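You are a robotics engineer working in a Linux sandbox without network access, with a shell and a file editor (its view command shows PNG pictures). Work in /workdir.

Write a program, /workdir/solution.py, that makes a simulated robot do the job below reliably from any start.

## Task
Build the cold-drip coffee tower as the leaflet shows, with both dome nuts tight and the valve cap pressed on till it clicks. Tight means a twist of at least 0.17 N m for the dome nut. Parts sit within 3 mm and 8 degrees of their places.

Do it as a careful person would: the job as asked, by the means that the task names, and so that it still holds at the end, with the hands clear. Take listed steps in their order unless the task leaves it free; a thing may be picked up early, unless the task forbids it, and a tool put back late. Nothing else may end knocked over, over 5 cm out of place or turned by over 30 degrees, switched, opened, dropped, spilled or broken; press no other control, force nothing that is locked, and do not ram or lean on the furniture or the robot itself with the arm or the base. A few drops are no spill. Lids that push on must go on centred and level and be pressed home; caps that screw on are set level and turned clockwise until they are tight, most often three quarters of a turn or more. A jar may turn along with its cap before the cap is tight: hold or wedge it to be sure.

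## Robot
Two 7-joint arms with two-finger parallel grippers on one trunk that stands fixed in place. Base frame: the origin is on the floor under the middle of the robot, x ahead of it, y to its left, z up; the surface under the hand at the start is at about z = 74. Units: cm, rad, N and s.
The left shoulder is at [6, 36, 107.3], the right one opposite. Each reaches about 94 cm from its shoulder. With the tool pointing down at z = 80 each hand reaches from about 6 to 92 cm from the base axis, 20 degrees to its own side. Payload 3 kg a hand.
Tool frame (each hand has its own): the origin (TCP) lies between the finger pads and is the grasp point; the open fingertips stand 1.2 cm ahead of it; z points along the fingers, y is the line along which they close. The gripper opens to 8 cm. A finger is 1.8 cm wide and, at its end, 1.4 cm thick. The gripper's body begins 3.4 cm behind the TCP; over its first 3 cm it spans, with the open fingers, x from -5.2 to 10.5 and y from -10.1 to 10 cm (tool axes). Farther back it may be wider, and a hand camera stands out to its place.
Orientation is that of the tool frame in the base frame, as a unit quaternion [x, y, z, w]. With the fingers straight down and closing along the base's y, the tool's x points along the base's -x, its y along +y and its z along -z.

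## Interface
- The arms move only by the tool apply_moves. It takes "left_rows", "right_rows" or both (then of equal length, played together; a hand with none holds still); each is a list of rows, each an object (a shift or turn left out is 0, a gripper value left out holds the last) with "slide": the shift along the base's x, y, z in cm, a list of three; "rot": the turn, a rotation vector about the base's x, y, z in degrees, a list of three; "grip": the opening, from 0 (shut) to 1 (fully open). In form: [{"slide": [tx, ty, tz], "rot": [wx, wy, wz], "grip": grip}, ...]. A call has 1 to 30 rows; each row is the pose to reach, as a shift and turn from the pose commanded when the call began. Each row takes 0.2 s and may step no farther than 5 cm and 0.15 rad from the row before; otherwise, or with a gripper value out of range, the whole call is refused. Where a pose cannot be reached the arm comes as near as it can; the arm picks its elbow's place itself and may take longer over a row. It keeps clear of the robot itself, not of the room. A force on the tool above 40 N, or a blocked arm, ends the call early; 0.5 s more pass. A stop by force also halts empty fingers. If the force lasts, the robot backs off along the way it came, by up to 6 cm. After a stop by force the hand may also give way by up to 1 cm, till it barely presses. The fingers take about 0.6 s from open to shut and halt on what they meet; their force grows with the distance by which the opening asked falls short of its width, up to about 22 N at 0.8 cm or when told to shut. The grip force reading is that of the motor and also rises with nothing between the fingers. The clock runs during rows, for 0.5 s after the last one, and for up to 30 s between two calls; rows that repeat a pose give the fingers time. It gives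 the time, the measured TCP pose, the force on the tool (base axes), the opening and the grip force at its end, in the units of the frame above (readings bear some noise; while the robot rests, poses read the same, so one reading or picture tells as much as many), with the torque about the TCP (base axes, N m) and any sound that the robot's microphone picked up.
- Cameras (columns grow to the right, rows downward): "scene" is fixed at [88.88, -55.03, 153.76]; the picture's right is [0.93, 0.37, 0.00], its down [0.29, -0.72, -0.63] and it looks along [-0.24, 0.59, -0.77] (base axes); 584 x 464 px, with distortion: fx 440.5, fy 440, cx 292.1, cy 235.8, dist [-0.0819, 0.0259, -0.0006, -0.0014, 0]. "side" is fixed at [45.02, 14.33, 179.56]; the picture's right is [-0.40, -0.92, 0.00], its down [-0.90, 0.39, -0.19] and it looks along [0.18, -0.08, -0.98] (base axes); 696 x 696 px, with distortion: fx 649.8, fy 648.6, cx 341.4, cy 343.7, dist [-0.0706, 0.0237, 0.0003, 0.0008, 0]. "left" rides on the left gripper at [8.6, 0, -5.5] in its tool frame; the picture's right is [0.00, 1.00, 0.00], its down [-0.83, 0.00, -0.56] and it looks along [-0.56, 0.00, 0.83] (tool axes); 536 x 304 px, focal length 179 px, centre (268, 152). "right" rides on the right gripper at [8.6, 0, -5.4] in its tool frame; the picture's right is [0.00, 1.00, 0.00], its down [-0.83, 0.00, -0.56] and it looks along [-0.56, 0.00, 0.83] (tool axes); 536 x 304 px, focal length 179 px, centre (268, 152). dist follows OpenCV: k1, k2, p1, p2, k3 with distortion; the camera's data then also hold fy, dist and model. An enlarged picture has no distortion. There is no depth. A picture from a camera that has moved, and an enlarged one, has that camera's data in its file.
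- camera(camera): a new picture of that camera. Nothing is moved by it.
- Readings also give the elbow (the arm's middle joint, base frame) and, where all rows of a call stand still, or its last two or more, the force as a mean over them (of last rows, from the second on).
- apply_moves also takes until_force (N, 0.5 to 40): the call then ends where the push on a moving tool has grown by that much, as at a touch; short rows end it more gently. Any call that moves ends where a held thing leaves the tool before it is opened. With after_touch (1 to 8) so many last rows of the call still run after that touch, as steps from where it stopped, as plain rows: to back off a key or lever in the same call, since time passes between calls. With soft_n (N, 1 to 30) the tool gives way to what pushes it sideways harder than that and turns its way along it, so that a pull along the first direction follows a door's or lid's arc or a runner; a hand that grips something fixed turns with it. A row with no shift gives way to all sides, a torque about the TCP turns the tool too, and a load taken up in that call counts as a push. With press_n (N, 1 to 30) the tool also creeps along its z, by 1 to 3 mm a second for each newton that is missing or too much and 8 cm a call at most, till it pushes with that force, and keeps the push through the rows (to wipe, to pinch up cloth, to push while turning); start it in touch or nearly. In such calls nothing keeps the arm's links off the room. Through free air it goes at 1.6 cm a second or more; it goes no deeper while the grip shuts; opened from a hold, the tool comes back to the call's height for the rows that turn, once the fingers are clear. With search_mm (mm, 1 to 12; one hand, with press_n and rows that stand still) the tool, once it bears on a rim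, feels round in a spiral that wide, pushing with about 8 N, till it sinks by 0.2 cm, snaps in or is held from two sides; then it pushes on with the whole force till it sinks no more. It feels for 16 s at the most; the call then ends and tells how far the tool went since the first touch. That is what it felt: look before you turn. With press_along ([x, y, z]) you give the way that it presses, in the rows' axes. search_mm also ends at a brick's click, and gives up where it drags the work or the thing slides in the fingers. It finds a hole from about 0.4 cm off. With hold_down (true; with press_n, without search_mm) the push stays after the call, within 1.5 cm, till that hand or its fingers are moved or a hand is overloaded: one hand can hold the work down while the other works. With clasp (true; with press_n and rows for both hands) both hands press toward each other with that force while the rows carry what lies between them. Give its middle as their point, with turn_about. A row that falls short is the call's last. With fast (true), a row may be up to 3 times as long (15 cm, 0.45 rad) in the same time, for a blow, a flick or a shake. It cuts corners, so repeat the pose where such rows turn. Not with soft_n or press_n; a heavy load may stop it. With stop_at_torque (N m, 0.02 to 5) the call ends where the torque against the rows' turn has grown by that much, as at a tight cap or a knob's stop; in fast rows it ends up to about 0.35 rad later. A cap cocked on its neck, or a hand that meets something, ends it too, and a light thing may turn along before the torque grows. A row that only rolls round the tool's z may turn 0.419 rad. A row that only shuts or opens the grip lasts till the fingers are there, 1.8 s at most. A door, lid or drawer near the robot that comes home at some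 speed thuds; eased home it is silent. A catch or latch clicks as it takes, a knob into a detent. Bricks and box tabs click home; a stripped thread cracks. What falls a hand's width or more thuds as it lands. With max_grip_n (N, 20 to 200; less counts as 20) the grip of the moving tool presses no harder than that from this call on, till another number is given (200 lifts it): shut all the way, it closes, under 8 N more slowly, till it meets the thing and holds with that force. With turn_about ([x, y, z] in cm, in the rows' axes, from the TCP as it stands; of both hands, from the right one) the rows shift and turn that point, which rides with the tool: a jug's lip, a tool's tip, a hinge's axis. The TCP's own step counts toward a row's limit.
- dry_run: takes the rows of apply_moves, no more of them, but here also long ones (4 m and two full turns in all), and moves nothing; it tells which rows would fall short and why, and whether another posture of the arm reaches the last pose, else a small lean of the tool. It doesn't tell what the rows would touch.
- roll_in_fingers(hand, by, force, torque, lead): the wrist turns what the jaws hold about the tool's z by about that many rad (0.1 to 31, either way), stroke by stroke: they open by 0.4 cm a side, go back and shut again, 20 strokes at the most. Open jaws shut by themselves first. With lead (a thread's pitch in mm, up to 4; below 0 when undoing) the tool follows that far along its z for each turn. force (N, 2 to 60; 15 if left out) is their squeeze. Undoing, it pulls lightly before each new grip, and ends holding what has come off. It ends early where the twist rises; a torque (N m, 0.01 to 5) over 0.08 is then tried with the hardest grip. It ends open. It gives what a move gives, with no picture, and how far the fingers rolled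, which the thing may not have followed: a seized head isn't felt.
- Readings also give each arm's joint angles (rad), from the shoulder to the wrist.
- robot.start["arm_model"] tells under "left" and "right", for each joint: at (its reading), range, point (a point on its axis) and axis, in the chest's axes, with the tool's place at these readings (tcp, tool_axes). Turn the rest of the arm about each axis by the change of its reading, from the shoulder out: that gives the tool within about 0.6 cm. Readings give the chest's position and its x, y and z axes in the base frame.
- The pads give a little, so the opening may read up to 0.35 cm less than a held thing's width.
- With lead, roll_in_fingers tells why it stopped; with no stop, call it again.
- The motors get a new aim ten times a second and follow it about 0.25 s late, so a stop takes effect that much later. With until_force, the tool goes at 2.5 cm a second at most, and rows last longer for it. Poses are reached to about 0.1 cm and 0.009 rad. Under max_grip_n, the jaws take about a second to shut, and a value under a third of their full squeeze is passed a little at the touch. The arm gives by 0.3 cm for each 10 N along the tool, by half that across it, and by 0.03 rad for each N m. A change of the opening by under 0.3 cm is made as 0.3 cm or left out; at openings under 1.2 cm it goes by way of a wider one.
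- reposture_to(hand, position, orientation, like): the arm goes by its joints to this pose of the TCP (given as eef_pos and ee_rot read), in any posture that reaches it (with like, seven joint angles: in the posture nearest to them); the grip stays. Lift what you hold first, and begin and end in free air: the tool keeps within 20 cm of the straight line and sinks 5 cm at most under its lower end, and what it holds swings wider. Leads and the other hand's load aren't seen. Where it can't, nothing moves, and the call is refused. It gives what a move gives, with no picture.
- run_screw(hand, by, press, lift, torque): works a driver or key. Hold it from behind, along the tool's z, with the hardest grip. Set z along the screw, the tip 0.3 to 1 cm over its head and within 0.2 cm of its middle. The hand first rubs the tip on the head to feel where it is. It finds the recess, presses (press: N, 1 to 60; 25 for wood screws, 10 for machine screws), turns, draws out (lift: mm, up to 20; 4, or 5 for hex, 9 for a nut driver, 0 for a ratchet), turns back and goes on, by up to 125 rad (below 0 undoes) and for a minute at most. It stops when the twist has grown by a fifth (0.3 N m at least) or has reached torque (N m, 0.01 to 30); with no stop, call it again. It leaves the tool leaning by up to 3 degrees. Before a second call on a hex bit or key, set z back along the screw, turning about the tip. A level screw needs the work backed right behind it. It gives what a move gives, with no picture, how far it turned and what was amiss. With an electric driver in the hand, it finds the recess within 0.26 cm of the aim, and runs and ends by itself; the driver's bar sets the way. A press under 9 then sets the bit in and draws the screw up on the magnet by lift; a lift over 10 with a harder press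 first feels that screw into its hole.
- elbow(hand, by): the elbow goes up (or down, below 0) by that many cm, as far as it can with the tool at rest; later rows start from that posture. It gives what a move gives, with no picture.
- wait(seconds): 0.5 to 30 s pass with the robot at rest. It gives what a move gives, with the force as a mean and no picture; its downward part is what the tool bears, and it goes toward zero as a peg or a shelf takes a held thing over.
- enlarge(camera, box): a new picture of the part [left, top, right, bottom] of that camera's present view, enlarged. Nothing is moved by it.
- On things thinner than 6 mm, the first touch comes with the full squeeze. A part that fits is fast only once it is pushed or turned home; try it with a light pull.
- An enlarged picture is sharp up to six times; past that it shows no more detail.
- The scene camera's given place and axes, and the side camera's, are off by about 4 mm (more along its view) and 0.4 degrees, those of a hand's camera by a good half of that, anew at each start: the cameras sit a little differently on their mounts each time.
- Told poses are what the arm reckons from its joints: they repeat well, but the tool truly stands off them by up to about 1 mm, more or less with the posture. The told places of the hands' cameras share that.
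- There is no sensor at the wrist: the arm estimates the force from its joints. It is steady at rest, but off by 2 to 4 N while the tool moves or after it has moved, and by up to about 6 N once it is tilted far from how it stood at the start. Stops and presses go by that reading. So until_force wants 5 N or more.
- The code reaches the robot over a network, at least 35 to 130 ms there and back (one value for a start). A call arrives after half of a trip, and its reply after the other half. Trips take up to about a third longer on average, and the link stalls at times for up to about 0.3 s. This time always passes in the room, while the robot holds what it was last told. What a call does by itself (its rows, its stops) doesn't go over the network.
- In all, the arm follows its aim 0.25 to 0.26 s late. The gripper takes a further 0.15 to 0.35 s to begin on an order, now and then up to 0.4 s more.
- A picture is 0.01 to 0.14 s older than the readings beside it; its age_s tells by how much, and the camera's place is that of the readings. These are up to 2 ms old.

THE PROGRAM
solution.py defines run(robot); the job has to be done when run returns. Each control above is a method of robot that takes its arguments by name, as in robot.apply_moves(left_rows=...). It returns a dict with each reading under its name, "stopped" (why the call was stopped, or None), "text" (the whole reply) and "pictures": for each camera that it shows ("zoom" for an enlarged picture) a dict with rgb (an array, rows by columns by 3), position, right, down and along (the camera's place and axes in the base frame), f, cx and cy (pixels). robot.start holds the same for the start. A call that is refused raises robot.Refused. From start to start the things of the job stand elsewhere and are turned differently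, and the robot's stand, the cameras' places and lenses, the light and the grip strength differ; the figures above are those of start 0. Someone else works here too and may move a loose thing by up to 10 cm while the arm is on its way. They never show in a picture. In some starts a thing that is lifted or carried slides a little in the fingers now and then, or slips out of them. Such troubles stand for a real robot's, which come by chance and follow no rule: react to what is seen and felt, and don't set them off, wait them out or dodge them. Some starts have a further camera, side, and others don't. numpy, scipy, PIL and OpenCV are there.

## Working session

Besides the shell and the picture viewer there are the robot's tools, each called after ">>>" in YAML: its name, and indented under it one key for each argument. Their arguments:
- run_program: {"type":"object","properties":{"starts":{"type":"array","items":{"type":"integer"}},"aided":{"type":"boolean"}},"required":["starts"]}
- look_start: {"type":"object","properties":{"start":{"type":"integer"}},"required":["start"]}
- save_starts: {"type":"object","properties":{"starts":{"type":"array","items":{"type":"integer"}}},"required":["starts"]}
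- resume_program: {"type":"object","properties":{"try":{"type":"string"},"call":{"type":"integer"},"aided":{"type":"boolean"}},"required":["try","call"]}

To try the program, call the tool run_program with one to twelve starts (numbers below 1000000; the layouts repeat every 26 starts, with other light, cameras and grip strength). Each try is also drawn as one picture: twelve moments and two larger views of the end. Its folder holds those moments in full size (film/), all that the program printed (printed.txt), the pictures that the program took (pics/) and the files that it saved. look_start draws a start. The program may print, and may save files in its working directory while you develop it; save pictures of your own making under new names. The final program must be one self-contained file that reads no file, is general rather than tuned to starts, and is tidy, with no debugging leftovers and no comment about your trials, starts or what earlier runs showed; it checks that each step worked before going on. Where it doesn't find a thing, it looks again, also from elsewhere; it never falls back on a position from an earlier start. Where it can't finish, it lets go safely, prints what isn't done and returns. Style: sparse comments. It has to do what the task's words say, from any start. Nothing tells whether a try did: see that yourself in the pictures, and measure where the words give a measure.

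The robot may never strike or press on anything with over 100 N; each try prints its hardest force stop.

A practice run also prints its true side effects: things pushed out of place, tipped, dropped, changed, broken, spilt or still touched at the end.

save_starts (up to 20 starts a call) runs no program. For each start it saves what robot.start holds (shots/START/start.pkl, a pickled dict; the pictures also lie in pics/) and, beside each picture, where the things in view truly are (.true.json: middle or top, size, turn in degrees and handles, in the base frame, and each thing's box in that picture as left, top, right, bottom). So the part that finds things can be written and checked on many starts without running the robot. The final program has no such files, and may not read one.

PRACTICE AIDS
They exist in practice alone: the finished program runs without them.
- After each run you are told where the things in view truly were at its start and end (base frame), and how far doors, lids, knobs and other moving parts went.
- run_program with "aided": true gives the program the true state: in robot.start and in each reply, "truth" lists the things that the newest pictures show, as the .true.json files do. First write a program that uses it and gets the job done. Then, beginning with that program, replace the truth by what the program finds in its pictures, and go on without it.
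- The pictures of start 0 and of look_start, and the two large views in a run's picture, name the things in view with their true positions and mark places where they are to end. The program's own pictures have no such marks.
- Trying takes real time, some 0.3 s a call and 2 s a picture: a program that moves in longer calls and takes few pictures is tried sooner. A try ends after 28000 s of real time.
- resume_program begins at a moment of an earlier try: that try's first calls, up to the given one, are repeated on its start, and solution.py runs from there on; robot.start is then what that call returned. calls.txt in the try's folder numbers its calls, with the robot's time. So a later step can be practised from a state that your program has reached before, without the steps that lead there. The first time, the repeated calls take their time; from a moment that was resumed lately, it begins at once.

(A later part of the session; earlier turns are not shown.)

```bash
cd /workdir && ls dev | head -100 && wc -l dev/p[0-9]_*.py && cat dev/all.sh && grep -n "def feel" -A60 dev/mock.py | head -120
```

```text
all.sh
all4.sh
base0.py
caps.py
cl.py
dbg.py
e1.py
e10.py
e11.py
e2.py
e3.py
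e4.py
e5.py
e6.py
e7.py
e8.py
e9.py
ed.py
ends.py
final_A.py
found0.pkl
found1.pkl
found10.pkl
found11.pkl
found12.pkl
found13.pkl
found14.pkl
found15.pkl
found16.pkl
found17.pkl
found18.pkl
found19.pkl
found2.pkl
found3.pkl
found4.pkl
found5.pkl
found6.pkl
found7.pkl
found8.pkl
found9.pkl
grid.py
hooks.py
lg.sh
lib.py
mk.py
mock.py
mont.py
mounts.pkl
nuts.py
nuts2.py
nuts3.py
p1_geom.py
p2_parts.py
p3_view.py
p4_find.py
p5_arm.py
p6_plan.py
p7_rig.py
p8_world.py
p9_build.py
rk.sh
seg.sh
sheet.py
st.py
t1.py
t10.py
t11.py
t12.py
t13.py
t14.py
t15.py
t16.py
t17.py
t18.py
t19.py
t2.py
t20.py
t21.py
t22.py
t23.py
t24.py
t25.py
t26.py
t27.py
t28.py
t29.py
t3.py
t30.py
t31.py
t32.py
t33.py
t34.py
t35.py
t36.py
t4.py
t5.py
t6.py
t7.py
t8.py
t9.py
   149 dev/p1_geom.py
   167 dev/p2_parts.py
   225 dev/p3_view.py
   367 dev/p4_find.py
   218 dev/p5_arm.py
   205 dev/p6_plan.py
   131 dev/p7_rig.py
   199 dev/p8_world.py
   651 dev/p9_build.py
  2312 total
export OMP_NUM_THREADS=1 OPENBLAS_NUM_THREADS=1; (python3 dev/$1.py 0 1 2 3 4 5 6 7 8 9 > v/o1.txt 2>&1 &  python3 dev/$1.py 10 11 12 13 14 15 16 17 18 19 > v/o2.txt 2>&1; wait); cat v/o1.txt v/o2.txt | head -c 12000
52:def feel(self,hand,T,force,step=.3):
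53-    k=sys._getframe(1).f_code.co_name
54-    return k=='insert' and force==8 and (_feel(self,hand,shifted(T,(self.robot.b.held[hand][0].kind!='filter')*.8*Z),force,step) or True) or _feel(self,hand,shifted(T,{'insert':0 if self.robot.b.held[hand][0].kind=='filter' else 0,'put_down':T[2,3]*0+sys._getframe(1).f_locals.get('deepest',0)}[k]*Z) if k in('insert','put_down') else T,force,step) or k=='put_down'
55-Rig.feel=feel
56-def th(self,hand,views): self.held[hand][0].T=self.in_hands()[0].T
57-World.track_held=th
58-_pick=Builder.pick
59-def pick(self,part,way):
60-    self.rig.robot.turned=0
61-    if VERB or way.cost>7 or np.linalg.norm(way.end[:2,3]-self.tower[0].T[:2,3])>8 or part.kind=='nut': self.rig.robot.notes.append('%s %s%s'%(part.kind,describe(way,part),' STAGE' if np.linalg.norm(way.end[:2,3]-self.tower[0].T[:2,3])>8 else ''))
62-    _pick(self,part,way)
63-Builder.pick=pick
64-_ft=Builder.free_turn
65-def ft(self,*a):
66-    r=_ft(self,*a); self.rig.robot.notes.append('t%d'%r); return r
67-Builder.free_turn=ft
68-LAST=['']
69-def init(self,*a): LAST[0]=a[0]+' '+'>'.join(f.name for f in traceback.extract_stack()[-6:-1])
70-Trouble.__init__=init
71-class Stop(BaseException): pass
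72-_co=Builder.carry_on
73-def carry_on(self,n):
74-    try: _co(self,n)
75-    except Trouble: raise Stop(LAST[0])
76-    except Exception: raise Stop(traceback.format_exc()[-500:])
77-_route=Arm.route; ROUTES=[]
78-def route(self,*a):
79-    ROUTES.append((self,)+a); pickle.dump(ROUTES,open('/workdir/v/routes%d.pkl'%s,'wb')); return _route(self,*a)
80-if '-r' in sys.argv or os.environ.get('ROUTES'): Arm.route=route
81-Builder.carry_on=carry_on
```

```bash
cd /workdir && cat dev/p9_build.py
```

```text
# ---------------------------------------------------------------- building

HOVER = 2.2
TIGHT = 0.19
THREAD = 6.1 * 360
AWKWARD = 8
ATTEMPTS = 8
RETRY_SHIFTS = np.array([(0, 0, 0), (0, 0, 0), (0.17, 0, 0), (-0.17, 0, 0), (0, 0.17, 0), (0, -0.17, 0)])


class Builder(World):
    def __init__(self, robot):
        super().__init__(robot)
        self.tried, self.doubts = [], []

    def place_of(self, step):
        kind, side, z = STEPS[step]
        return Body(kind, self.tower[0].T @ pose((side * POST_X, 0, z)))

    def parents(self, step):
        return [self.tower[k] for k in PARENTS[step]]

    def mouth(self, step, body):
        """Where a member of the tower takes the part of that step."""
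        place = self.place_of(step)
        x = POST_X * round(carry(inverse(body.T), place.T[:3, 3])[0] / POST_X) * (body.width > POST_X)
        return np.r_[carry(body.T, (x, 0, 3.0 if place.kind == 'needle' else body.height))[:2], place.T[2, 3]]

    def seat_of(self, step, end):
        """The planned end pose, brought onto the parts that take it as they now stand."""
        kind, parents = STEPS[step][0], self.parents(step)
        mouths = [self.mouth(step, body) for body in parents[:2 if kind == 'shelf' else 1]]
        line = mouths[0] - mouths[1] if kind == 'shelf' else parents[0].T[:3, 0]
        turn = 0 if kind in ROUND else (np.degrees(np.arctan2(line[1], line[0])) - yaw_of(end) + 45) % 90 - 45
        return pose(np.mean(mouths, 0), spin(Z, turn) @ end[:3, :3])

    def goal(self, step, scene, tower):
        place, grip = self.place_of(step), GRIPS[STEPS[step][0]]
        released = place.at(shifted(place.T, grip.drop * Z))
        site = self.rig.arms, released, scene, grip.depth + HOVER - grip.drop, retreat(place)
        if place.kind != 'nut':
            return Site(*site)
        posts = [body for body in tower if body.kind == 'upper post']
        return NutSite(sorted(posts, key=lambda post: post is not tower[PARENTS[step][0]]), *site)

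    def at_seat(self, part, within=1.5):
        return together(part, self.place_of(len(self.tower) - 1), within)

    def gets_shut_in(self, part):
        """Whether the tower is going to rise in front of a part that stands close to the leaflet."""
        ahead, aside, _ = part.centre - self.tower[0].centre
        cramped = any(body.kind == 'leaflet' and body.distance(part.centre) < 13 for body in self.fixtures)
        late = part.kind in ('glass', 'filter', 'sieve', 'nut', 'tank', 'lid', 'cap')
        return late and len(self.tower) < 5 and cramped and ahead > 5 and abs(aside) < 13

    def near_hand(self):
        return 'left' if self.tower[0].T[1, 3] > 0 else 'right'

    def plan(self, step, tower, loose):
        """The part that is best taken for a step, its ways to its place, and that place."""
        parts, options = [part for part in loose if part.kind == STEPS[step][0]], []
        for part in [part for part in parts if together(part, self.place_of(step))] or parts:
            rest = [body for body in loose if body is not part]
            scene = Scene(tower + rest + self.fixtures, clutter=self.clutter)
            goal = self.goal(step, scene, tower)
            if is_on_stud(part, goal.part):
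                part.T = pose(part.T[:3, 3], goal.part.T[:3, :3])
                return part, transfers(goal, goal), goal
            blocked = any(covers(body, part) or goal.part.distance(body.skin()).min() < 0 for body in rest)
            options.append((part, [] if blocked else transfers(Site(self.rig.arms, part, scene), goal), goal))
        if not options:
            raise Trouble(f'no {STEPS[step][0]} is found')
        return min(options, key=lambda option: (price(option[1]), -option[0].centre[2]))

    def prospects(self):
        """The loose parts with their places, and the cost of bringing them there when their turn comes."""
        tower, loose, found = list(self.tower), list(self.loose), []
        for step in range(len(tower) - 1, len(STEPS)):
            if any(part.kind == STEPS[step][0] for part in loose):
                part, ways, goal = self.plan(step, tower, loose)
                loose.remove(part)
                found.append((part, goal, price(ways)))
            tower.append(self.place_of(step))
        return found

    def spots(self, kind, others, leaning, shunned):
        """Poses in which a part could be put down for a while, the handiest first, each with the pose
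        that it settles in."""
        for holder in self.fixtures:
            for x in (4.6, -4.6) if kind in VESSELS and holder.kind == 'holder' else ():
                if all(body.distance(carry(holder.T, (x, 0, 6))) > 3.3 for body in others if body is not holder):
                    yield (holder.T @ pose((x, 0, 0.9)),) * 2
        grid = np.stack(np.meshgrid(np.arange(36, 90), np.arange(-52, 53), TABLE + 1.0, indexing='ij'), -1)[:, :, 0]
        inside = np.apply_along_axis(lambda point: cv2.pointPolygonTest(self.area, point[:2], True), 2, grid)
        gaps = [body.distance(grid + rise * Z) for body in others for rise in (0, 2)]
        gaps += [body.distance(grid) - 8 for body in shunned]
        room = np.float32(np.min(gaps + [Scene([], clutter=self.clutter).room(grid) + 1, inside + 1.5], 0))
        effort = np.hypot(grid[..., 0] - 56, grid[..., 1] / 2) / 4
        for rest, settled in staging_rests(Body(kind), leaning):
            found = []
            for yaw in range(0, 360 if any(rest) else 1 if kind in ROUND else 180, 45):
                poses = [resting(kind, (*tilts, 0), yaw).T for tilts in (rest, settled)]
                outline = cv2.convexHull(np.int32(np.round(Body(kind, poses[0]).skin()[:, 1::-1]) + 12))
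                gap = cv2.erode(room, cv2.fillConvexPoly(np.zeros((25, 25), np.uint8), outline, 1))
                cost = np.where(gap > 0.8, effort - np.minimum(gap, 6), np.inf)
                for _ in range(10 if rest == settled else 4):
                    if np.isfinite(cost.min()):
                        spot = grid.reshape(-1, 3)[cost.argmin()]
                        found.append((cost.min(), tuple(shifted(T, spot * (1, 1, 0)) for T in poses)))
                        cost[np.linalg.norm(grid - spot, axis=2) < 11] = np.inf
            yield from (poses for _, poses in sorted(found, key=lambda pair: pair[0]))

    def stopover(self, source, goal, now, shunned=(), leaning=False):
        """The ways to a spot on the table from which a part is brought to its goal at less cost than now."""
        arms, part, best = self.rig.arms, source.part, (now - 1, [])
        for T, settled in self.spots(part.kind, source.scene.bodies, leaning, shunned):
            ways = transfers(source, Site(arms, part.at(T), source.scene), (6, 9, 9, 0)[:3 + leaning])
            if price(ways) < best[0]:
                onward = transfers(Site(arms, part.at(settled), goal.scene), goal, (6, 0))
                best = min(best, (max(price(ways), price(onward)), ways), key=lambda pair: pair[0])
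            if best[1] and best[0] < (9 if now > 1.5 * AWKWARD else 5.5):
                break
        return best[1]

    def stage(self, part, goal, now, shunned=()):
        """Puts a part down where it is easier to bring to its goal from, if there is such a place."""
        if self.at_seat(part) or any(covers(body, part) for body in self.loose if body is not part):
            return False
        source = Site(self.rig.arms, part, Scene(self.bodies(part), clutter=self.clutter))
        ways = self.stopover(source, goal, now, shunned, now > 1.5 * AWKWARD)
        if ways:
            way = self.choose(ways)
            self.pick(part, way)
        else:
            way = now == np.inf and self.hand_over(part, source, goal, shunned)
        if way:
            self.put_down(way.hand, way.end)
            self.tried = []
            if part.worth == np.inf:
                self.survey()
        return bool(way)

    def hand_over(self, part, source, goal, shunned):
        """Picks up a part that lies the wrong way up and passes it to the other hand. Gives that hand's way."""
        for first in pickups(source) if angle(part.T[:3, 2], Z) > 45 else ():
            site = meeting(self.rig.arms, part, source.scene, first.hand, first.hold)
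            ways = site and self.stopover(site, goal, np.inf, shunned)
            if ways:
                break
        else:
            return None
        self.pick(part, self.choose([first]))
        self.pass_on(site, ways[0])
        return ways[0]

    def pass_on(self, site, way):
        rig, grip = self.rig, GRIPS[site.part.kind]
        self.travel(site.giver, site.part.T @ site.hold)
        self.travel(way.hand, backed(site.part.T @ way.hold, BACK_OFF), grip.opening)
        self.look_at_held(site.giver)
        T = self.in_hands()[0].T @ way.hold
        rig.settle(way.hand, backed(T, BACK_OFF - 2))
        if rig.feel(way.hand, T, 10, 0.5):
            raise Trouble(f'the hand met something on its way to the {site.part.kind}')
        rig.settle(way.hand, T)
        self.close_on(way.hand, site.part)
        self.held[way.hand], self.grasped = (self.held.pop(site.giver)[0], way.hold), way.hold
        self.withdraw(site.giver, grip.opening)
        self.park(site.giver)

    def make_room(self, part, place):
        """Moves aside the nearest thing that may be in the way of a part or of its place."""
        def distance(entry):
            return min(body.distance(entry[0].skin()).min() for body in (part, place))

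        near = [entry for entry in self.prospects() if entry[0] is not part and distance(entry) < 8]
        return any(self.stage(body, goal, np.inf, (part, place)) for body, goal, _ in sorted(near, key=distance))

    def choose(self, ways):
        """The best way, counting against it those like it that have just failed."""
        way = min(ways, key=lambda way: way.cost + sum(1 + 2 * (way.number == old.number)
                                                       for old in self.tried if old.hand == way.hand))
        self.tried.append(way)
        return way

    def close_on(self, hand, part):
        if not -0.65 < self.rig.jaws(hand, 0) - GRIPS[part.kind].width < 0.15:
            raise Trouble(f'the {part.kind} is not in the fingers')

    def grasp(self, part, way):
        rig, hand, grip = self.rig, way.hand, GRIPS[part.kind]
        balls, part.worth = hand_balls(grip.opening), np.inf

        def short_by(distance):
            T = part.T @ way.hold
            lowest = np.min(carry(T, balls[:, :3])[:, 2] - balls[:, 3])
            return backed(shifted(T, max(TABLE + 0.05 - lowest, 0) * Z), distance)

        self.travel(hand, short_by(BACK_OFF), grip.opening)
        for _ in range(3):
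            seen, views = part.at(part.T), rig.watch(hand, part.skin())
            worth = refit(seen, views, self.bodies(part), 0.7)
            if worth < (0.22 if part.ringed else 0.45):
                self.phantoms.append(part.at(part.T))
                raise Trouble(f'the {part.kind} is no longer where it was')
            truer = truer_pose(seen, worth, views, self.bodies(part))
            if truer is not None:
                part.T, part.worth = truer, 0
                raise Trouble(f'the {part.kind} does not lie as it seemed to')
            moved, part.T = np.abs(seen.skin() - part.skin()).max(), seen.T
            rig.settle(hand, short_by(BACK_OFF if moved > 0.5 else BACK_OFF - 1))
            if moved <= 0.5:
                break
        if rig.feel(hand, short_by(0.3), 10, 0.5):
            raise Trouble(f'the hand met something on its way to the {part.kind}')
        rig.settle(hand, short_by(0))
        hold = inverse(part.T) @ rig.tool(hand)
        self.close_on(hand, part)
        self.loose.remove(part)
        self.held[hand], self.grasped = (part, hold), hold

    def pick(self, part, way):
        self.grasp(part, way)
        if self.at_seat(part, 4.5 if part.centre[2] < TABLE + 10 else 13):
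            below = self.place_of(len(self.tower) - 1).centre[2] - part.centre[2]
            rise = GRIPS[part.kind].depth + HOVER + max(below, 0)
        else:
            rise, part.origin = LIFT, part.T
        self.rig.move(way.hand, shifted(self.rig.tool(way.hand), rise * Z), step=1.5)
        self.look_at_held(way.hand)

    def look_at_held(self, hand):
        self.track_held(hand, self.rig.watch(hand, self.in_hands()[0].skin()))

    def release(self, hand):
        rig, (part, hold) = self.rig, self.held.pop(hand)
        part.T, part.worth = rig.tool(hand) @ inverse(hold), 0
        self.loose.append(part)
        self.withdraw(hand, GRIPS[part.kind].opening, retreat(part))

    def withdraw(self, hand, opening, by=BACK_OFF):
        if self.rig.gripping(hand):
            self.rig.jaws(hand, opening)
        self.rig.move(hand, backed(self.rig.tool(hand), by), step=1.5)

    def workable(self, hand, T, rise):
        """Whether the hand can still bring a part to that pose after the part has swung in the fingers."""
        rig, hold = self.rig, self.held[hand][1]
        if np.degrees(np.linalg.norm(difference(hold, self.grasped)[1])) < 6:
            return True
        cost, _ = rig.arms[hand].rate((T @ hold)[None], self.scene(hand), rig.width(hand), rise, 0, -0.2, False)
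        return np.isfinite(cost[0])

    def landing(self, hand, end):
        """The pose nearest to the wanted one in which the held part can be put down."""
        part, hold = self.held[hand]
        poses = [shifted(T, max(TABLE - part.at(T).skin()[:, 2].min(), 0) * Z)
                 for T in end @ between(hold, self.grasped, np.linspace(0, 1, 5)) @ inverse(hold)]
        return next((T for T in poses if self.workable(hand, T, LIFT)), poses[-1])

    def put_down(self, hand, wanted):
        rig, part = self.rig, self.held[hand][0]
        self.travel(hand, shifted(self.landing(hand, wanted), LIFT * Z) @ self.held[hand][1])
        with suppress(Trouble):
            self.look_at_held(hand)
        end = self.landing(hand, wanted)
        deepest = part.at(end).skin()[:, 2].min() - TABLE + 1.2
        for shift in RETRY_SHIFTS[1:]:
            rig.settle(hand, shifted(end, shift + (LIFT - 1) * Z) @ self.held[hand][1])
            if not rig.feel(hand, shifted(end, shift - deepest * Z) @ self.held[hand][1], 6):
                raise Trouble(f'nothing bears the {part.kind}')
            if self.in_hands()[0].T[2, 3] - end[2, 3] < 0.8:
                break
        self.release(hand)
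        worth = refit(part, rig.watch(hand, part.skin()), self.bodies(part))
        part.worth = worth if worth > 0.7 and is_borne(part, self.bodies(part)) else np.inf
        self.park(hand)

    def track_stud(self, step, views):
        """Fits a post by its stud and by the top shelf, which shows better and whose hole leaves it little play."""
        post, shelf = self.parents(step)[0], self.tower[TOP_SHELF]
        seen, motions = shelf.at(shelf.T), motions_at(shelf.centre, [1.5 * Z], [0.4 * X, 0.4 * Y])
< truncated lines 285-361 >
...re @ hold, (rig.tool(hand) - square @ hold)[2, 3] * Z))
        post.T = square

    def lean(self):
        """The motion by which the tower's frame is seen to have tipped to one side, if it has."""
        base, wood = self.tower[0].T, ('shelf', 'lower post', 'upper post')
        solids = tuple(replace(s, x=side * POST_X, z0=s.z0 + z, z1=s.z1 + z, holes=())
                       for kind, side, z in STEPS[:len(self.tower) - 1] if kind in wood for s in SHAPES[kind][:1])
        frame, pivot = Body('frame', base, solids), carry(base, 2.8 * Z)
        guesses = [turned(base, spin(base[:3, 0], lean), pivot) for lean in (3, -3, 6, -6)]
        motions = motions_at(pivot, [2 * base[:3, 0], 0.5 * Z], [0.05 * X, 0.05 * Y, 0.03 * Z])
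        others = [body for body in self.bodies() if body.kind not in wood]
        share = best_fit(frame, guesses, self.rig.watch('left', frame.skin()), others, motions, 0.3)
        return frame.T @ inverse(base) if share > 0.35 and angle(frame.T[:3, 2], Z) > 1.3 else None

    def keep_upright(self):
        """The posts have enough play for the tower to stay leaning once it is nudged. Sets it straight if so."""
        frame, posts = self.tower[3:], [body for body in self.tower if body.kind == 'upper post']
        lean = self.lean() if posts else None
        if lean is not None:
            upright = [body.T for body in frame]
            try:
                for body in frame:
                    body.T = lean @ body.T
                ways = [(cost, hand, post, hold) for hand, post in product(HANDS, posts)
                        for cost, hold, _ in side_holds(self.rig.arms[hand], post, self.scene(hand))]
                if not ways:
                    raise Trouble('the tower leans, and no hand gets at its posts')
                _, hand, post, hold = min(ways, key=lambda way: way[0])
                self.steady(hand, post, hold)
            finally:
                for body, T in zip(frame, upright):
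                    body.T = T
            self.withdraw(hand, 3.6)
            self.park(hand)

    def free_turn(self, hand, seated, axis, way):
        """How many degrees the hand can turn round the nut, anticlockwise (1) or clockwise (-1)."""
        path = np.array([turned(seated, spin(Z, way * turn), axis) for turn in range(5, 171, 5)])
        scene = self.scene(hand)
        scene.balls[:, 3] -= 0.4
        ease, gap = self.rig.arms[hand].sweep(self.rig.joints(hand), path, scene, hand_balls(3.7))
        return 5 * int(np.cumprod((ease > 0) & (gap > 0.1)).sum())

    def tighten(self, hand, end, post_held):
        """Turns the nut down in strokes, till one after the other is stopped at once by its twist. A post that
        is not held would turn along: then the strokes are short, and press on it."""
        rig, start, (nut, hold) = self.rig, self.rig.tool(hand), self.held[hand]
        axis, lowest = (start @ inverse(hold))[:3, 3], min((end @ hold)[2, 3] - start[2, 3], 0)
        span, press = (170, {}) if post_held else (75, {'press_n': 11, 'press_along': [0, 0, -1]})
        forth = min(self.free_turn(hand, shifted(start, lowest * Z), axis, -1), span)
        back = min(self.free_turn(hand, shifted(start, lowest * Z), axis, 1), span - forth)
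        if back + forth < 45:
            raise Trouble('there is no room to turn the nut')
        nut.T, nut.worth, at, total, firm = end, 0, 0.0, 0.0, 0
        self.loose.append(self.held.pop(hand)[0])

        def sweep(to, opening=None, step=7.0, **options):
            turns = np.r_[[at] * 3 * ('press_n' in options), np.linspace(at, to, int(abs(to - at) / step) + 2)[1:]]
            sunk = np.maximum(-0.05 - (total + (opening is None) * (at - turns)) / 3600, lowest)
            path = np.array([shifted(turned(start, spin(Z, turn), axis), z * Z) for turn, z in zip(turns, sunk)])
            stopped = rig.play({hand: path}, opening, **options)
            return stopped, to + np.degrees(difference(path[-1], rig.tool(hand))[1][2])

        while total < THREAD + 900 and firm < (4 if total > THREAD else 10):
            stopped, reached = sweep(8 - forth, stop_at_torque=TIGHT, **press)
            firm = firm + 1 if stopped and at - reached < 40 else 0
            total, at = total + max(at - reached, 5), reached
            rig.jaws(hand, 3.7)
            at = sweep(back, 3.7)[1]
            if not 2.25 < rig.jaws(hand, 0) < 2.7:
                raise Trouble('the nut is not in the fingers')
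        sweep(back - 37, step=3.0)
        self.withdraw(hand, 3.7, retreat(nut))

    def clicked(self, part):
        return part.kind == 'cap' and 'snap' in self.rig.sounds and self.at_seat(part)

    def has_caught(self, part):
        """Whether a part would take others along if it were lifted off its seat again."""
        return self.clicked(part) or part.kind == 'nut' and self.at_seat(part, 0.95)

    def press_cap(self, hand, end):
        for force in (14, 20, 26):
            if not self.clicked(self.in_hands()[0]):
                self.rig.feel(hand, shifted(end, -1.0 * Z) @ self.held[hand][1], force, 0.2)
        if not self.clicked(self.in_hands()[0]):
            raise Trouble('the cap did not click')

    def inspect(self, hand, part, end):
        """Looks at a part in its seat, from elsewhere if need be. Tells whether it is seen and sits right."""
        turns = [2 * X, 2 * Y] + ([] if part.kind in ROUND else [2 * Z])
        motions, views = motions_at(end[:3, 3], turns, [0.08 * X, 0.08 * Y, 0.25 * Z]), []
        for vantage in [None] + vantages(self.rig.arms[hand], part.centre, 20, self.scene(hand), 2):
            if vantage is not None:
                self.travel(hand, vantage)
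            points, part.T = part.at(end).skin(), end
            views += [self.rig.look(hand, points)] if views else self.rig.watch(hand, points)
            seen = best_fit(part, leanings(part), views, self.bodies(part), motions, 0.4) > part.fair_share
            if seen and is_home(part, end):
                return True, True
        return seen, False

    def verify(self, hand, part, end):
        """Takes a part that was felt to go home as built in, unless it is seen to sit badly or to lie elsewhere."""
        seen, sits = self.inspect(hand, part, end)
        if seen and not sits and len(self.tried) < 2 and part.kind not in ('filter', 'nut', 'cap'):
            raise Trouble(f'the {part.kind} does not sit in its place')
        if not seen:
            part.T, part.worth = end, np.inf
            self.park(hand)
            self.survey()
            if part in self.loose and not self.at_seat(part):
                raise Trouble(f'the {part.kind} is not in its place')
        if not sits:
            self.doubts.append(len(self.tower))
        part.T = pose(np.r_[part.T[:2, 3], end[2, 3]], part.T[:3, :3]) if sits else end
        (self.loose if part in self.loose else self.missing).remove(part)
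        self.tower.append(part)
        self.tried = []
        self.park(hand)

    def has_settled(self, part):
        """Whether a part has dropped into its seat by itself and needs nothing more."""
        place = self.place_of(len(self.tower) - 1)
        if part.kind == 'filter':
            return together(part, place, 2.5)
        return is_home(part, place.T) and part.kind not in ('nut', 'cap')

    def search_tower(self, part):
        """Looks from close by whether a part that was lost near its place has come to rest on the tower."""
        place, hand = self.place_of(len(self.tower) - 1), self.near_hand()
        points = np.vstack([body.skin() for body in [place] + self.tower] + [1.6 * place.skin() - 0.6 * place.centre])
        (self.loose if part in self.loose else self.missing).remove(part)
        self.missing.append(part)
        survey = Survey([], self.bodies(), phantoms=self.phantoms)
        self.fixtures.append(place.at(shifted(place.T, GRIPS[part.kind].depth / 2 * Z)))
        try:
            for vantage in vantages(self.rig.arms[hand], place.centre, 22, self.scene(hand), 3):
                self.travel(hand, vantage)
                survey.views.append(self.rig.look(hand, points[points[:, 2] > place.T[2, 3] - 1.5]))
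            self.park(hand)
        finally:
            self.fixtures.pop()
        best = survey.lodged(place)
        if best.worth > (0.55 if part.kind == 'shelf' else 0.7):
            part.T, part.worth = best.T, 0
            self.loose.append(self.missing.pop())

    def leaves_room(self, helper, T, part, way):
        """Whether the part can be picked up while the helping hand is at that pose."""
        arms = self.rig.arms
        scene = Scene(self.bodies(part), arms[helper].all_balls(arms[helper].posture(T[None])[0], 3.2))
        return arms[way.hand].rate((part.T @ way.hold)[None], scene, 4.0, LIFT, BACK_OFF)[0][0] < way.cost + 1

    def screw_on(self, step, part, way, goal):
        hand, helper, own = way.hand, other(way.hand), self.parents(step)[0]
        post, hold = goal.steady[hand, way.number]
        if is_on_stud(part, goal.part):
            self.steady(helper, post, hold)
            self.grasp(part, way)
            end = self.seat_of(step, way.end)
        elif len(self.tried) < 2 and self.leaves_room(helper, post.T @ hold, part, way):
            self.steady(helper, post, hold)
            self.pick(part, way)
            end = self.insert(hand, step, way.end)
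        else:
            self.pick(part, way)
            self.travel(hand, self.rig.arms[hand].home)
            self.steady(helper, post, hold)
            end = self.insert(hand, step, way.end)
        self.tighten(hand, end, post is own)
        self.withdraw(helper, 3.6)
        self.park(helper)
        return end

    def set_on(self, step, part, way):
        rig, hand = self.rig, way.hand
        if self.clicked(part):
            return self.seat_of(step, way.end)
        if part.kind == 'shelf':
            self.travel(hand, shifted(way.end, (GRIPS['shelf'].depth + HOVER) * Z) @ way.hold)
            self.track_base(hand)
            self.track(self.parents(step), rig.watch(hand, np.vstack([post.skin() for post in self.parents(step)])))
        self.pick(part, way)
        end = self.insert(hand, step, way.end)
        if part.kind == 'cap':
            self.press_cap(hand, end)
        self.release(hand)
        return end

    def do_step(self, step):
        part, ways, goal = self.plan(step, self.tower, self.loose)
        if self.has_settled(part):
            return self.verify(self.near_hand(), part, self.place_of(step).T)
        for _ in range(3):
            if price(ways) <= AWKWARD:
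                break
            if not self.stage(part, goal, price(ways)) and (ways or not self.make_room(part, goal.part)):
                break
            part, ways, goal = self.plan(step, self.tower, self.loose)
        if not ways:
            part.worth = np.inf
            raise Trouble(f'no way is found to bring the {part.kind} to its place')
        way = self.choose(ways)
        end = self.screw_on(step, part, way, goal) if part.kind == 'nut' else self.set_on(step, part, way)
        self.verify(way.hand, part, end)

    def let_go(self):
        """Puts back what is held and takes both hands out of the way."""
        rig = self.rig
        for hand, (part, hold) in list(self.held.items()):
            part.T = rig.tool(hand) @ inverse(hold)
            if rig.width(hand) < 0.3 or rig.has_dropped(hand):
                self.missing.append(self.held.pop(hand)[0])
            elif self.has_caught(part):
                self.release(hand)
            elif self.at_seat(part, GRIPS[part.kind].depth + 1):
                rise = STEPS[len(self.tower) - 1][2] + TABLE + GRIPS[part.kind].depth + HOVER - part.T[2, 3]
                rig.move(hand, shifted(rig.tool(hand), rise * Z), step=1.2)
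        for hand in [hand for hand in HANDS if hand not in self.held and not rig.parked(hand)]:
            with suppress(Trouble):
                self.withdraw(hand, rig.width(hand) + 1.2)
            with suppress(Trouble):
                self.park(hand)
        for hand in sorted(HANDS, key=lambda hand: hand in self.held):
            if hand in self.held:
                self.put_down(hand, self.held[hand][0].origin)
            self.park(hand)

    def carry_on(self, failures):
        if self.tower:
            self.let_go()
            place = self.place_of(len(self.tower) - 1)
            for part in self.missing + [part for part in self.loose if part.worth == np.inf]:
                near = part.T is not None and np.hypot(*(part.centre - place.centre)[:2]) < max(8, part.width + 4)
                if near and part.kind == place.kind:
                    self.search_tower(part)
        self.survey(max(failures - 1, 0))
        self.keep_upright()
        pending = [(part, goal, max(cost, AWKWARD)) for part, goal, cost in self.prospects()
                   if cost > AWKWARD or self.gets_shut_in(part)]
        while len(self.tower) <= len(STEPS):
            pending = [entry for entry in pending if entry[0] in self.loose and not self.stage(*entry)]
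            self.do_step(len(self.tower) - 1)
            self.keep_upright()

    def build(self):
        failures = Counter()
        while len(self.tower) <= len(STEPS) and failures[len(self.tower)] < ATTEMPTS:
            try:
                self.carry_on(failures[len(self.tower)])
            except Exception as trouble:
                print('Trouble:', trouble)
                failures[len(self.tower)] += 1
        for _ in range(3):
            with suppress(Exception):
                self.let_go()
        for number, (kind, _, _) in enumerate(STEPS, 1):
            if number >= len(self.tower):
                print(f'Not done: step {number}, the {kind}.')
            elif number in self.doubts:
                print(f'Step {number}: the {kind} was felt to go home, but not seen to sit right.')


def staging_rests(part, leaning):
    """Roll and pitch at which a part may be let go on the table, each with those that it settles at."""
    if part.height > 8:
        return [((0, pitch),) * 2 for pitch in LYING[part.kind]]
    tilts = [(12, 0), (22, 0)] if part.kind == 'shelf' else [(0, 22), (0, 42)] if part.height < 5 else []
    return [(tilt, (0, 0)) for tilt in [(0, 0)] + (tilts if leaning else [])]


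def is_home(part, end):
    off, lean = part.T[:3, 3] - end[:3, 3], angle(part.T[:3, 2], Z) / (2 if part.kind == 'needle' else 1)
    return abs(off[2]) < 0.3 and np.hypot(*off[:2]) < 0.5 and lean < 5


def is_on_stud(part, place):
    return part.kind == 'nut' and together(part, place, 1.25) and angle(part.T[:3, 2], Z) < 20


def covers(upper, lower):
    """Whether a thing lies on another."""
    if upper.kind == lower.kind == 'shelf':
        return upper.distance(lower.skin() + 1.2 * Z).min() < -0.3
    return upper.centre[2] > lower.centre[2] + 0.6 and lower.distance(upper.skin() - 0.6 * Z).min() < -0.3


def run(robot):
    Builder(robot).build()
```

```bash
cd /workdir && cat dev/mock.py | head -60; cat dev/t8.py | head -30
```

```text
"""kinematic mock: whole executive without vision"""
exec(open('/workdir/dev/lib.py').read())
import traceback
VERB='-v' in sys.argv
class Mock:
    class Refused(Exception): pass
    def __init__(s,D):
        s.start=dict(D['start']); s.A={h:Arm(s.start,h) for h in HANDS}; s.q={h:np.array(s.start[h+'_joint angles']) for h in HANDS}; s.w={h:8. for h in HANDS}; s.clock=0; s.b=None; s.notes=[]; s.turned=0; s.shut=dict(left=0,right=0)
        s.start.update(s.read())
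    def T(s,h): return s.A[h].chain(s.q[h][None])[0][0]
    def read(s,**k):
        r=dict(stopped=None,clock=s.clock,text='')
        for h in HANDS:
            T=s.T(h); r.update({h+'_eef_pos':T[:3,3].tolist(),h+'_ee_rot':Rotation.from_matrix(T[:3,:3]).as_quat().tolist(),h+'_joint angles':s.q[h].tolist(),h+'_gripper_width':s.w[h],h+'_finger_force':20*s.shut[h],h+'_torque':[0,0,(.3 if h==s.turner else -.3) if s.turned>2100 and s.w[s.turner]<3 else 0] if s.turned else [0,0,0]})
        r.update(k); return r
    def camera(s,camera):
        T=s.T(camera); R=T[:3,:3]
        return dict(pictures={camera:dict(rgb=np.zeros((304,536,3)),position=carry(T,CAMERA_AT),right=R@Y,down=R@np.cross(CAMERA_AXIS,Y),along=R@CAMERA_AXIS,f=179.3,cx=268.,cy=152.)})
    def enlarge(s,camera,box): return dict(pictures=dict(zoom=dict(s.camera(camera)['pictures'][camera],rgb=np.zeros((4,4,3)))))
    def wait(s,seconds): s.clock+=seconds; return s.read()
    def reposture_to(s,hand,position,orientation,like): s.q[hand]=np.array(like); s.clock+=3; s.notes.append('R'); return s.read()
    def apply_moves(s,left_rows=None,right_rows=None,**o):
        for h,rows in(('left',left_rows),('right',right_rows)):
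            if not rows: continue
            assert len(rows)<=30
            T0=last=s.T(h)
            for i,r in enumerate(rows):
                T=pose(T0[:3,3]+r.get('slide',0),Rotation.from_rotvec(r.get('rot',[0,0,0]),degrees=True).as_matrix()@T0[:3,:3]); d,w=difference(last,T); last=T
                assert np.linalg.norm(d)<=5 and np.linalg.norm(w)<=.15,(d,w)
                s.q[h]=s.A[h].follow(T[None],s.q[h][None],4)[0]
                if 'grip' in r:
                    s.w[h]=r['grip']*8; s.shut[h]=r['grip']==0
                    if r['grip']==0: s.w[h]=s.expect(h)
                if 'stop_at_torque' in o:
                    s.turned+=np.degrees(np.linalg.norm(w)); s.turner=h
                    if s.turned>2340: return s.read(stopped='asked')
            e=np.linalg.norm(difference(s.T(h),T)[0])
            if e>.2: s.notes.append('short %.1f'%e)
            s.clock+=(.2*len(rows)+.6)/(2 if left_rows and right_rows else 1)
        return s.read(heard='snap')
    def expect(s,h):
        p=s.T(h)[:3,3]
        if s.turned and h==s.turner and p[2]>100: return 2.45
        b=min(s.b.loose+s.b.tower,key=lambda b:b.distance(p)); return GRIPS[b.kind].width-.05
fit=lambda *a,**k:.6
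refit=lambda *a,**k:.9
truer_pose=lambda *a:None
Rig.panorama=lambda self,hand:View(self.enlarge(hand,[0,0,1,1]))
Rig.look=lambda self,hand,p:View(self.enlarge(hand,[0,0,1,1]))
calibrate=lambda b,v,o:(np.eye(4),.6)
_feel=Rig.feel
def feel(self,hand,T,force,step=.3):
    k=sys._getframe(1).f_code.co_name
    return k=='insert' and force==8 and (_feel(self,hand,shifted(T,(self.robot.b.held[hand][0].kind!='filter')*.8*Z),force,step) or True) or _feel(self,hand,shifted(T,{'insert':0 if self.robot.b.held[hand][0].kind=='filter' else 0,'put_down':T[2,3]*0+sys._getframe(1).f_locals.get('deepest',0)}[k]*Z) if k in('insert','put_down') else T,force,step) or k=='put_down'
Rig.feel=feel
def th(self,hand,views): self.held[hand][0].T=self.in_hands()[0].T
World.track_held=th
_pick=Builder.pick
def pick(self,part,way):
    self.rig.robot.turned=0
exec(open('/workdir/dev/mock.py').read())
for s in [int(a) for a in sys.argv[1:] if a.isdigit()]:
    ROUTES.clear(); D=load_data(s); K=world_of(s); cf='/workdir/v/clutter%d.npy'%s
    if not os.path.exists(cf): np.save(cf,clutter_map(views_of(s)[0],K))
    C=np.load(cf); M=Mock(D); B=M.b=Builder(M); t=time.time()
    def find(views,B=B,K=K):
        B.tower=[K[0]]; B.loose=[b for b in K if b.kind in GRIPS]; B.fixtures=[b for b in K[1:] if b.kind not in GRIPS]; B.missing=[]
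    B.find=find; B.recheck=lambda v:0; _cm=clutter_map; clutter_map=lambda *a:C
    try: B.build()
    except Stop as e: M.notes.append(str(e))
    except Exception: M.notes.append(traceback.format_exc()[-400:])
    clutter_map=_cm
    print(s,'tower',len(B.tower)-1,'sim %.0f real %.0f'%(M.clock,time.time()-t),' | '.join(n for n in M.notes if n!='R')[-900:],flush=True)
```

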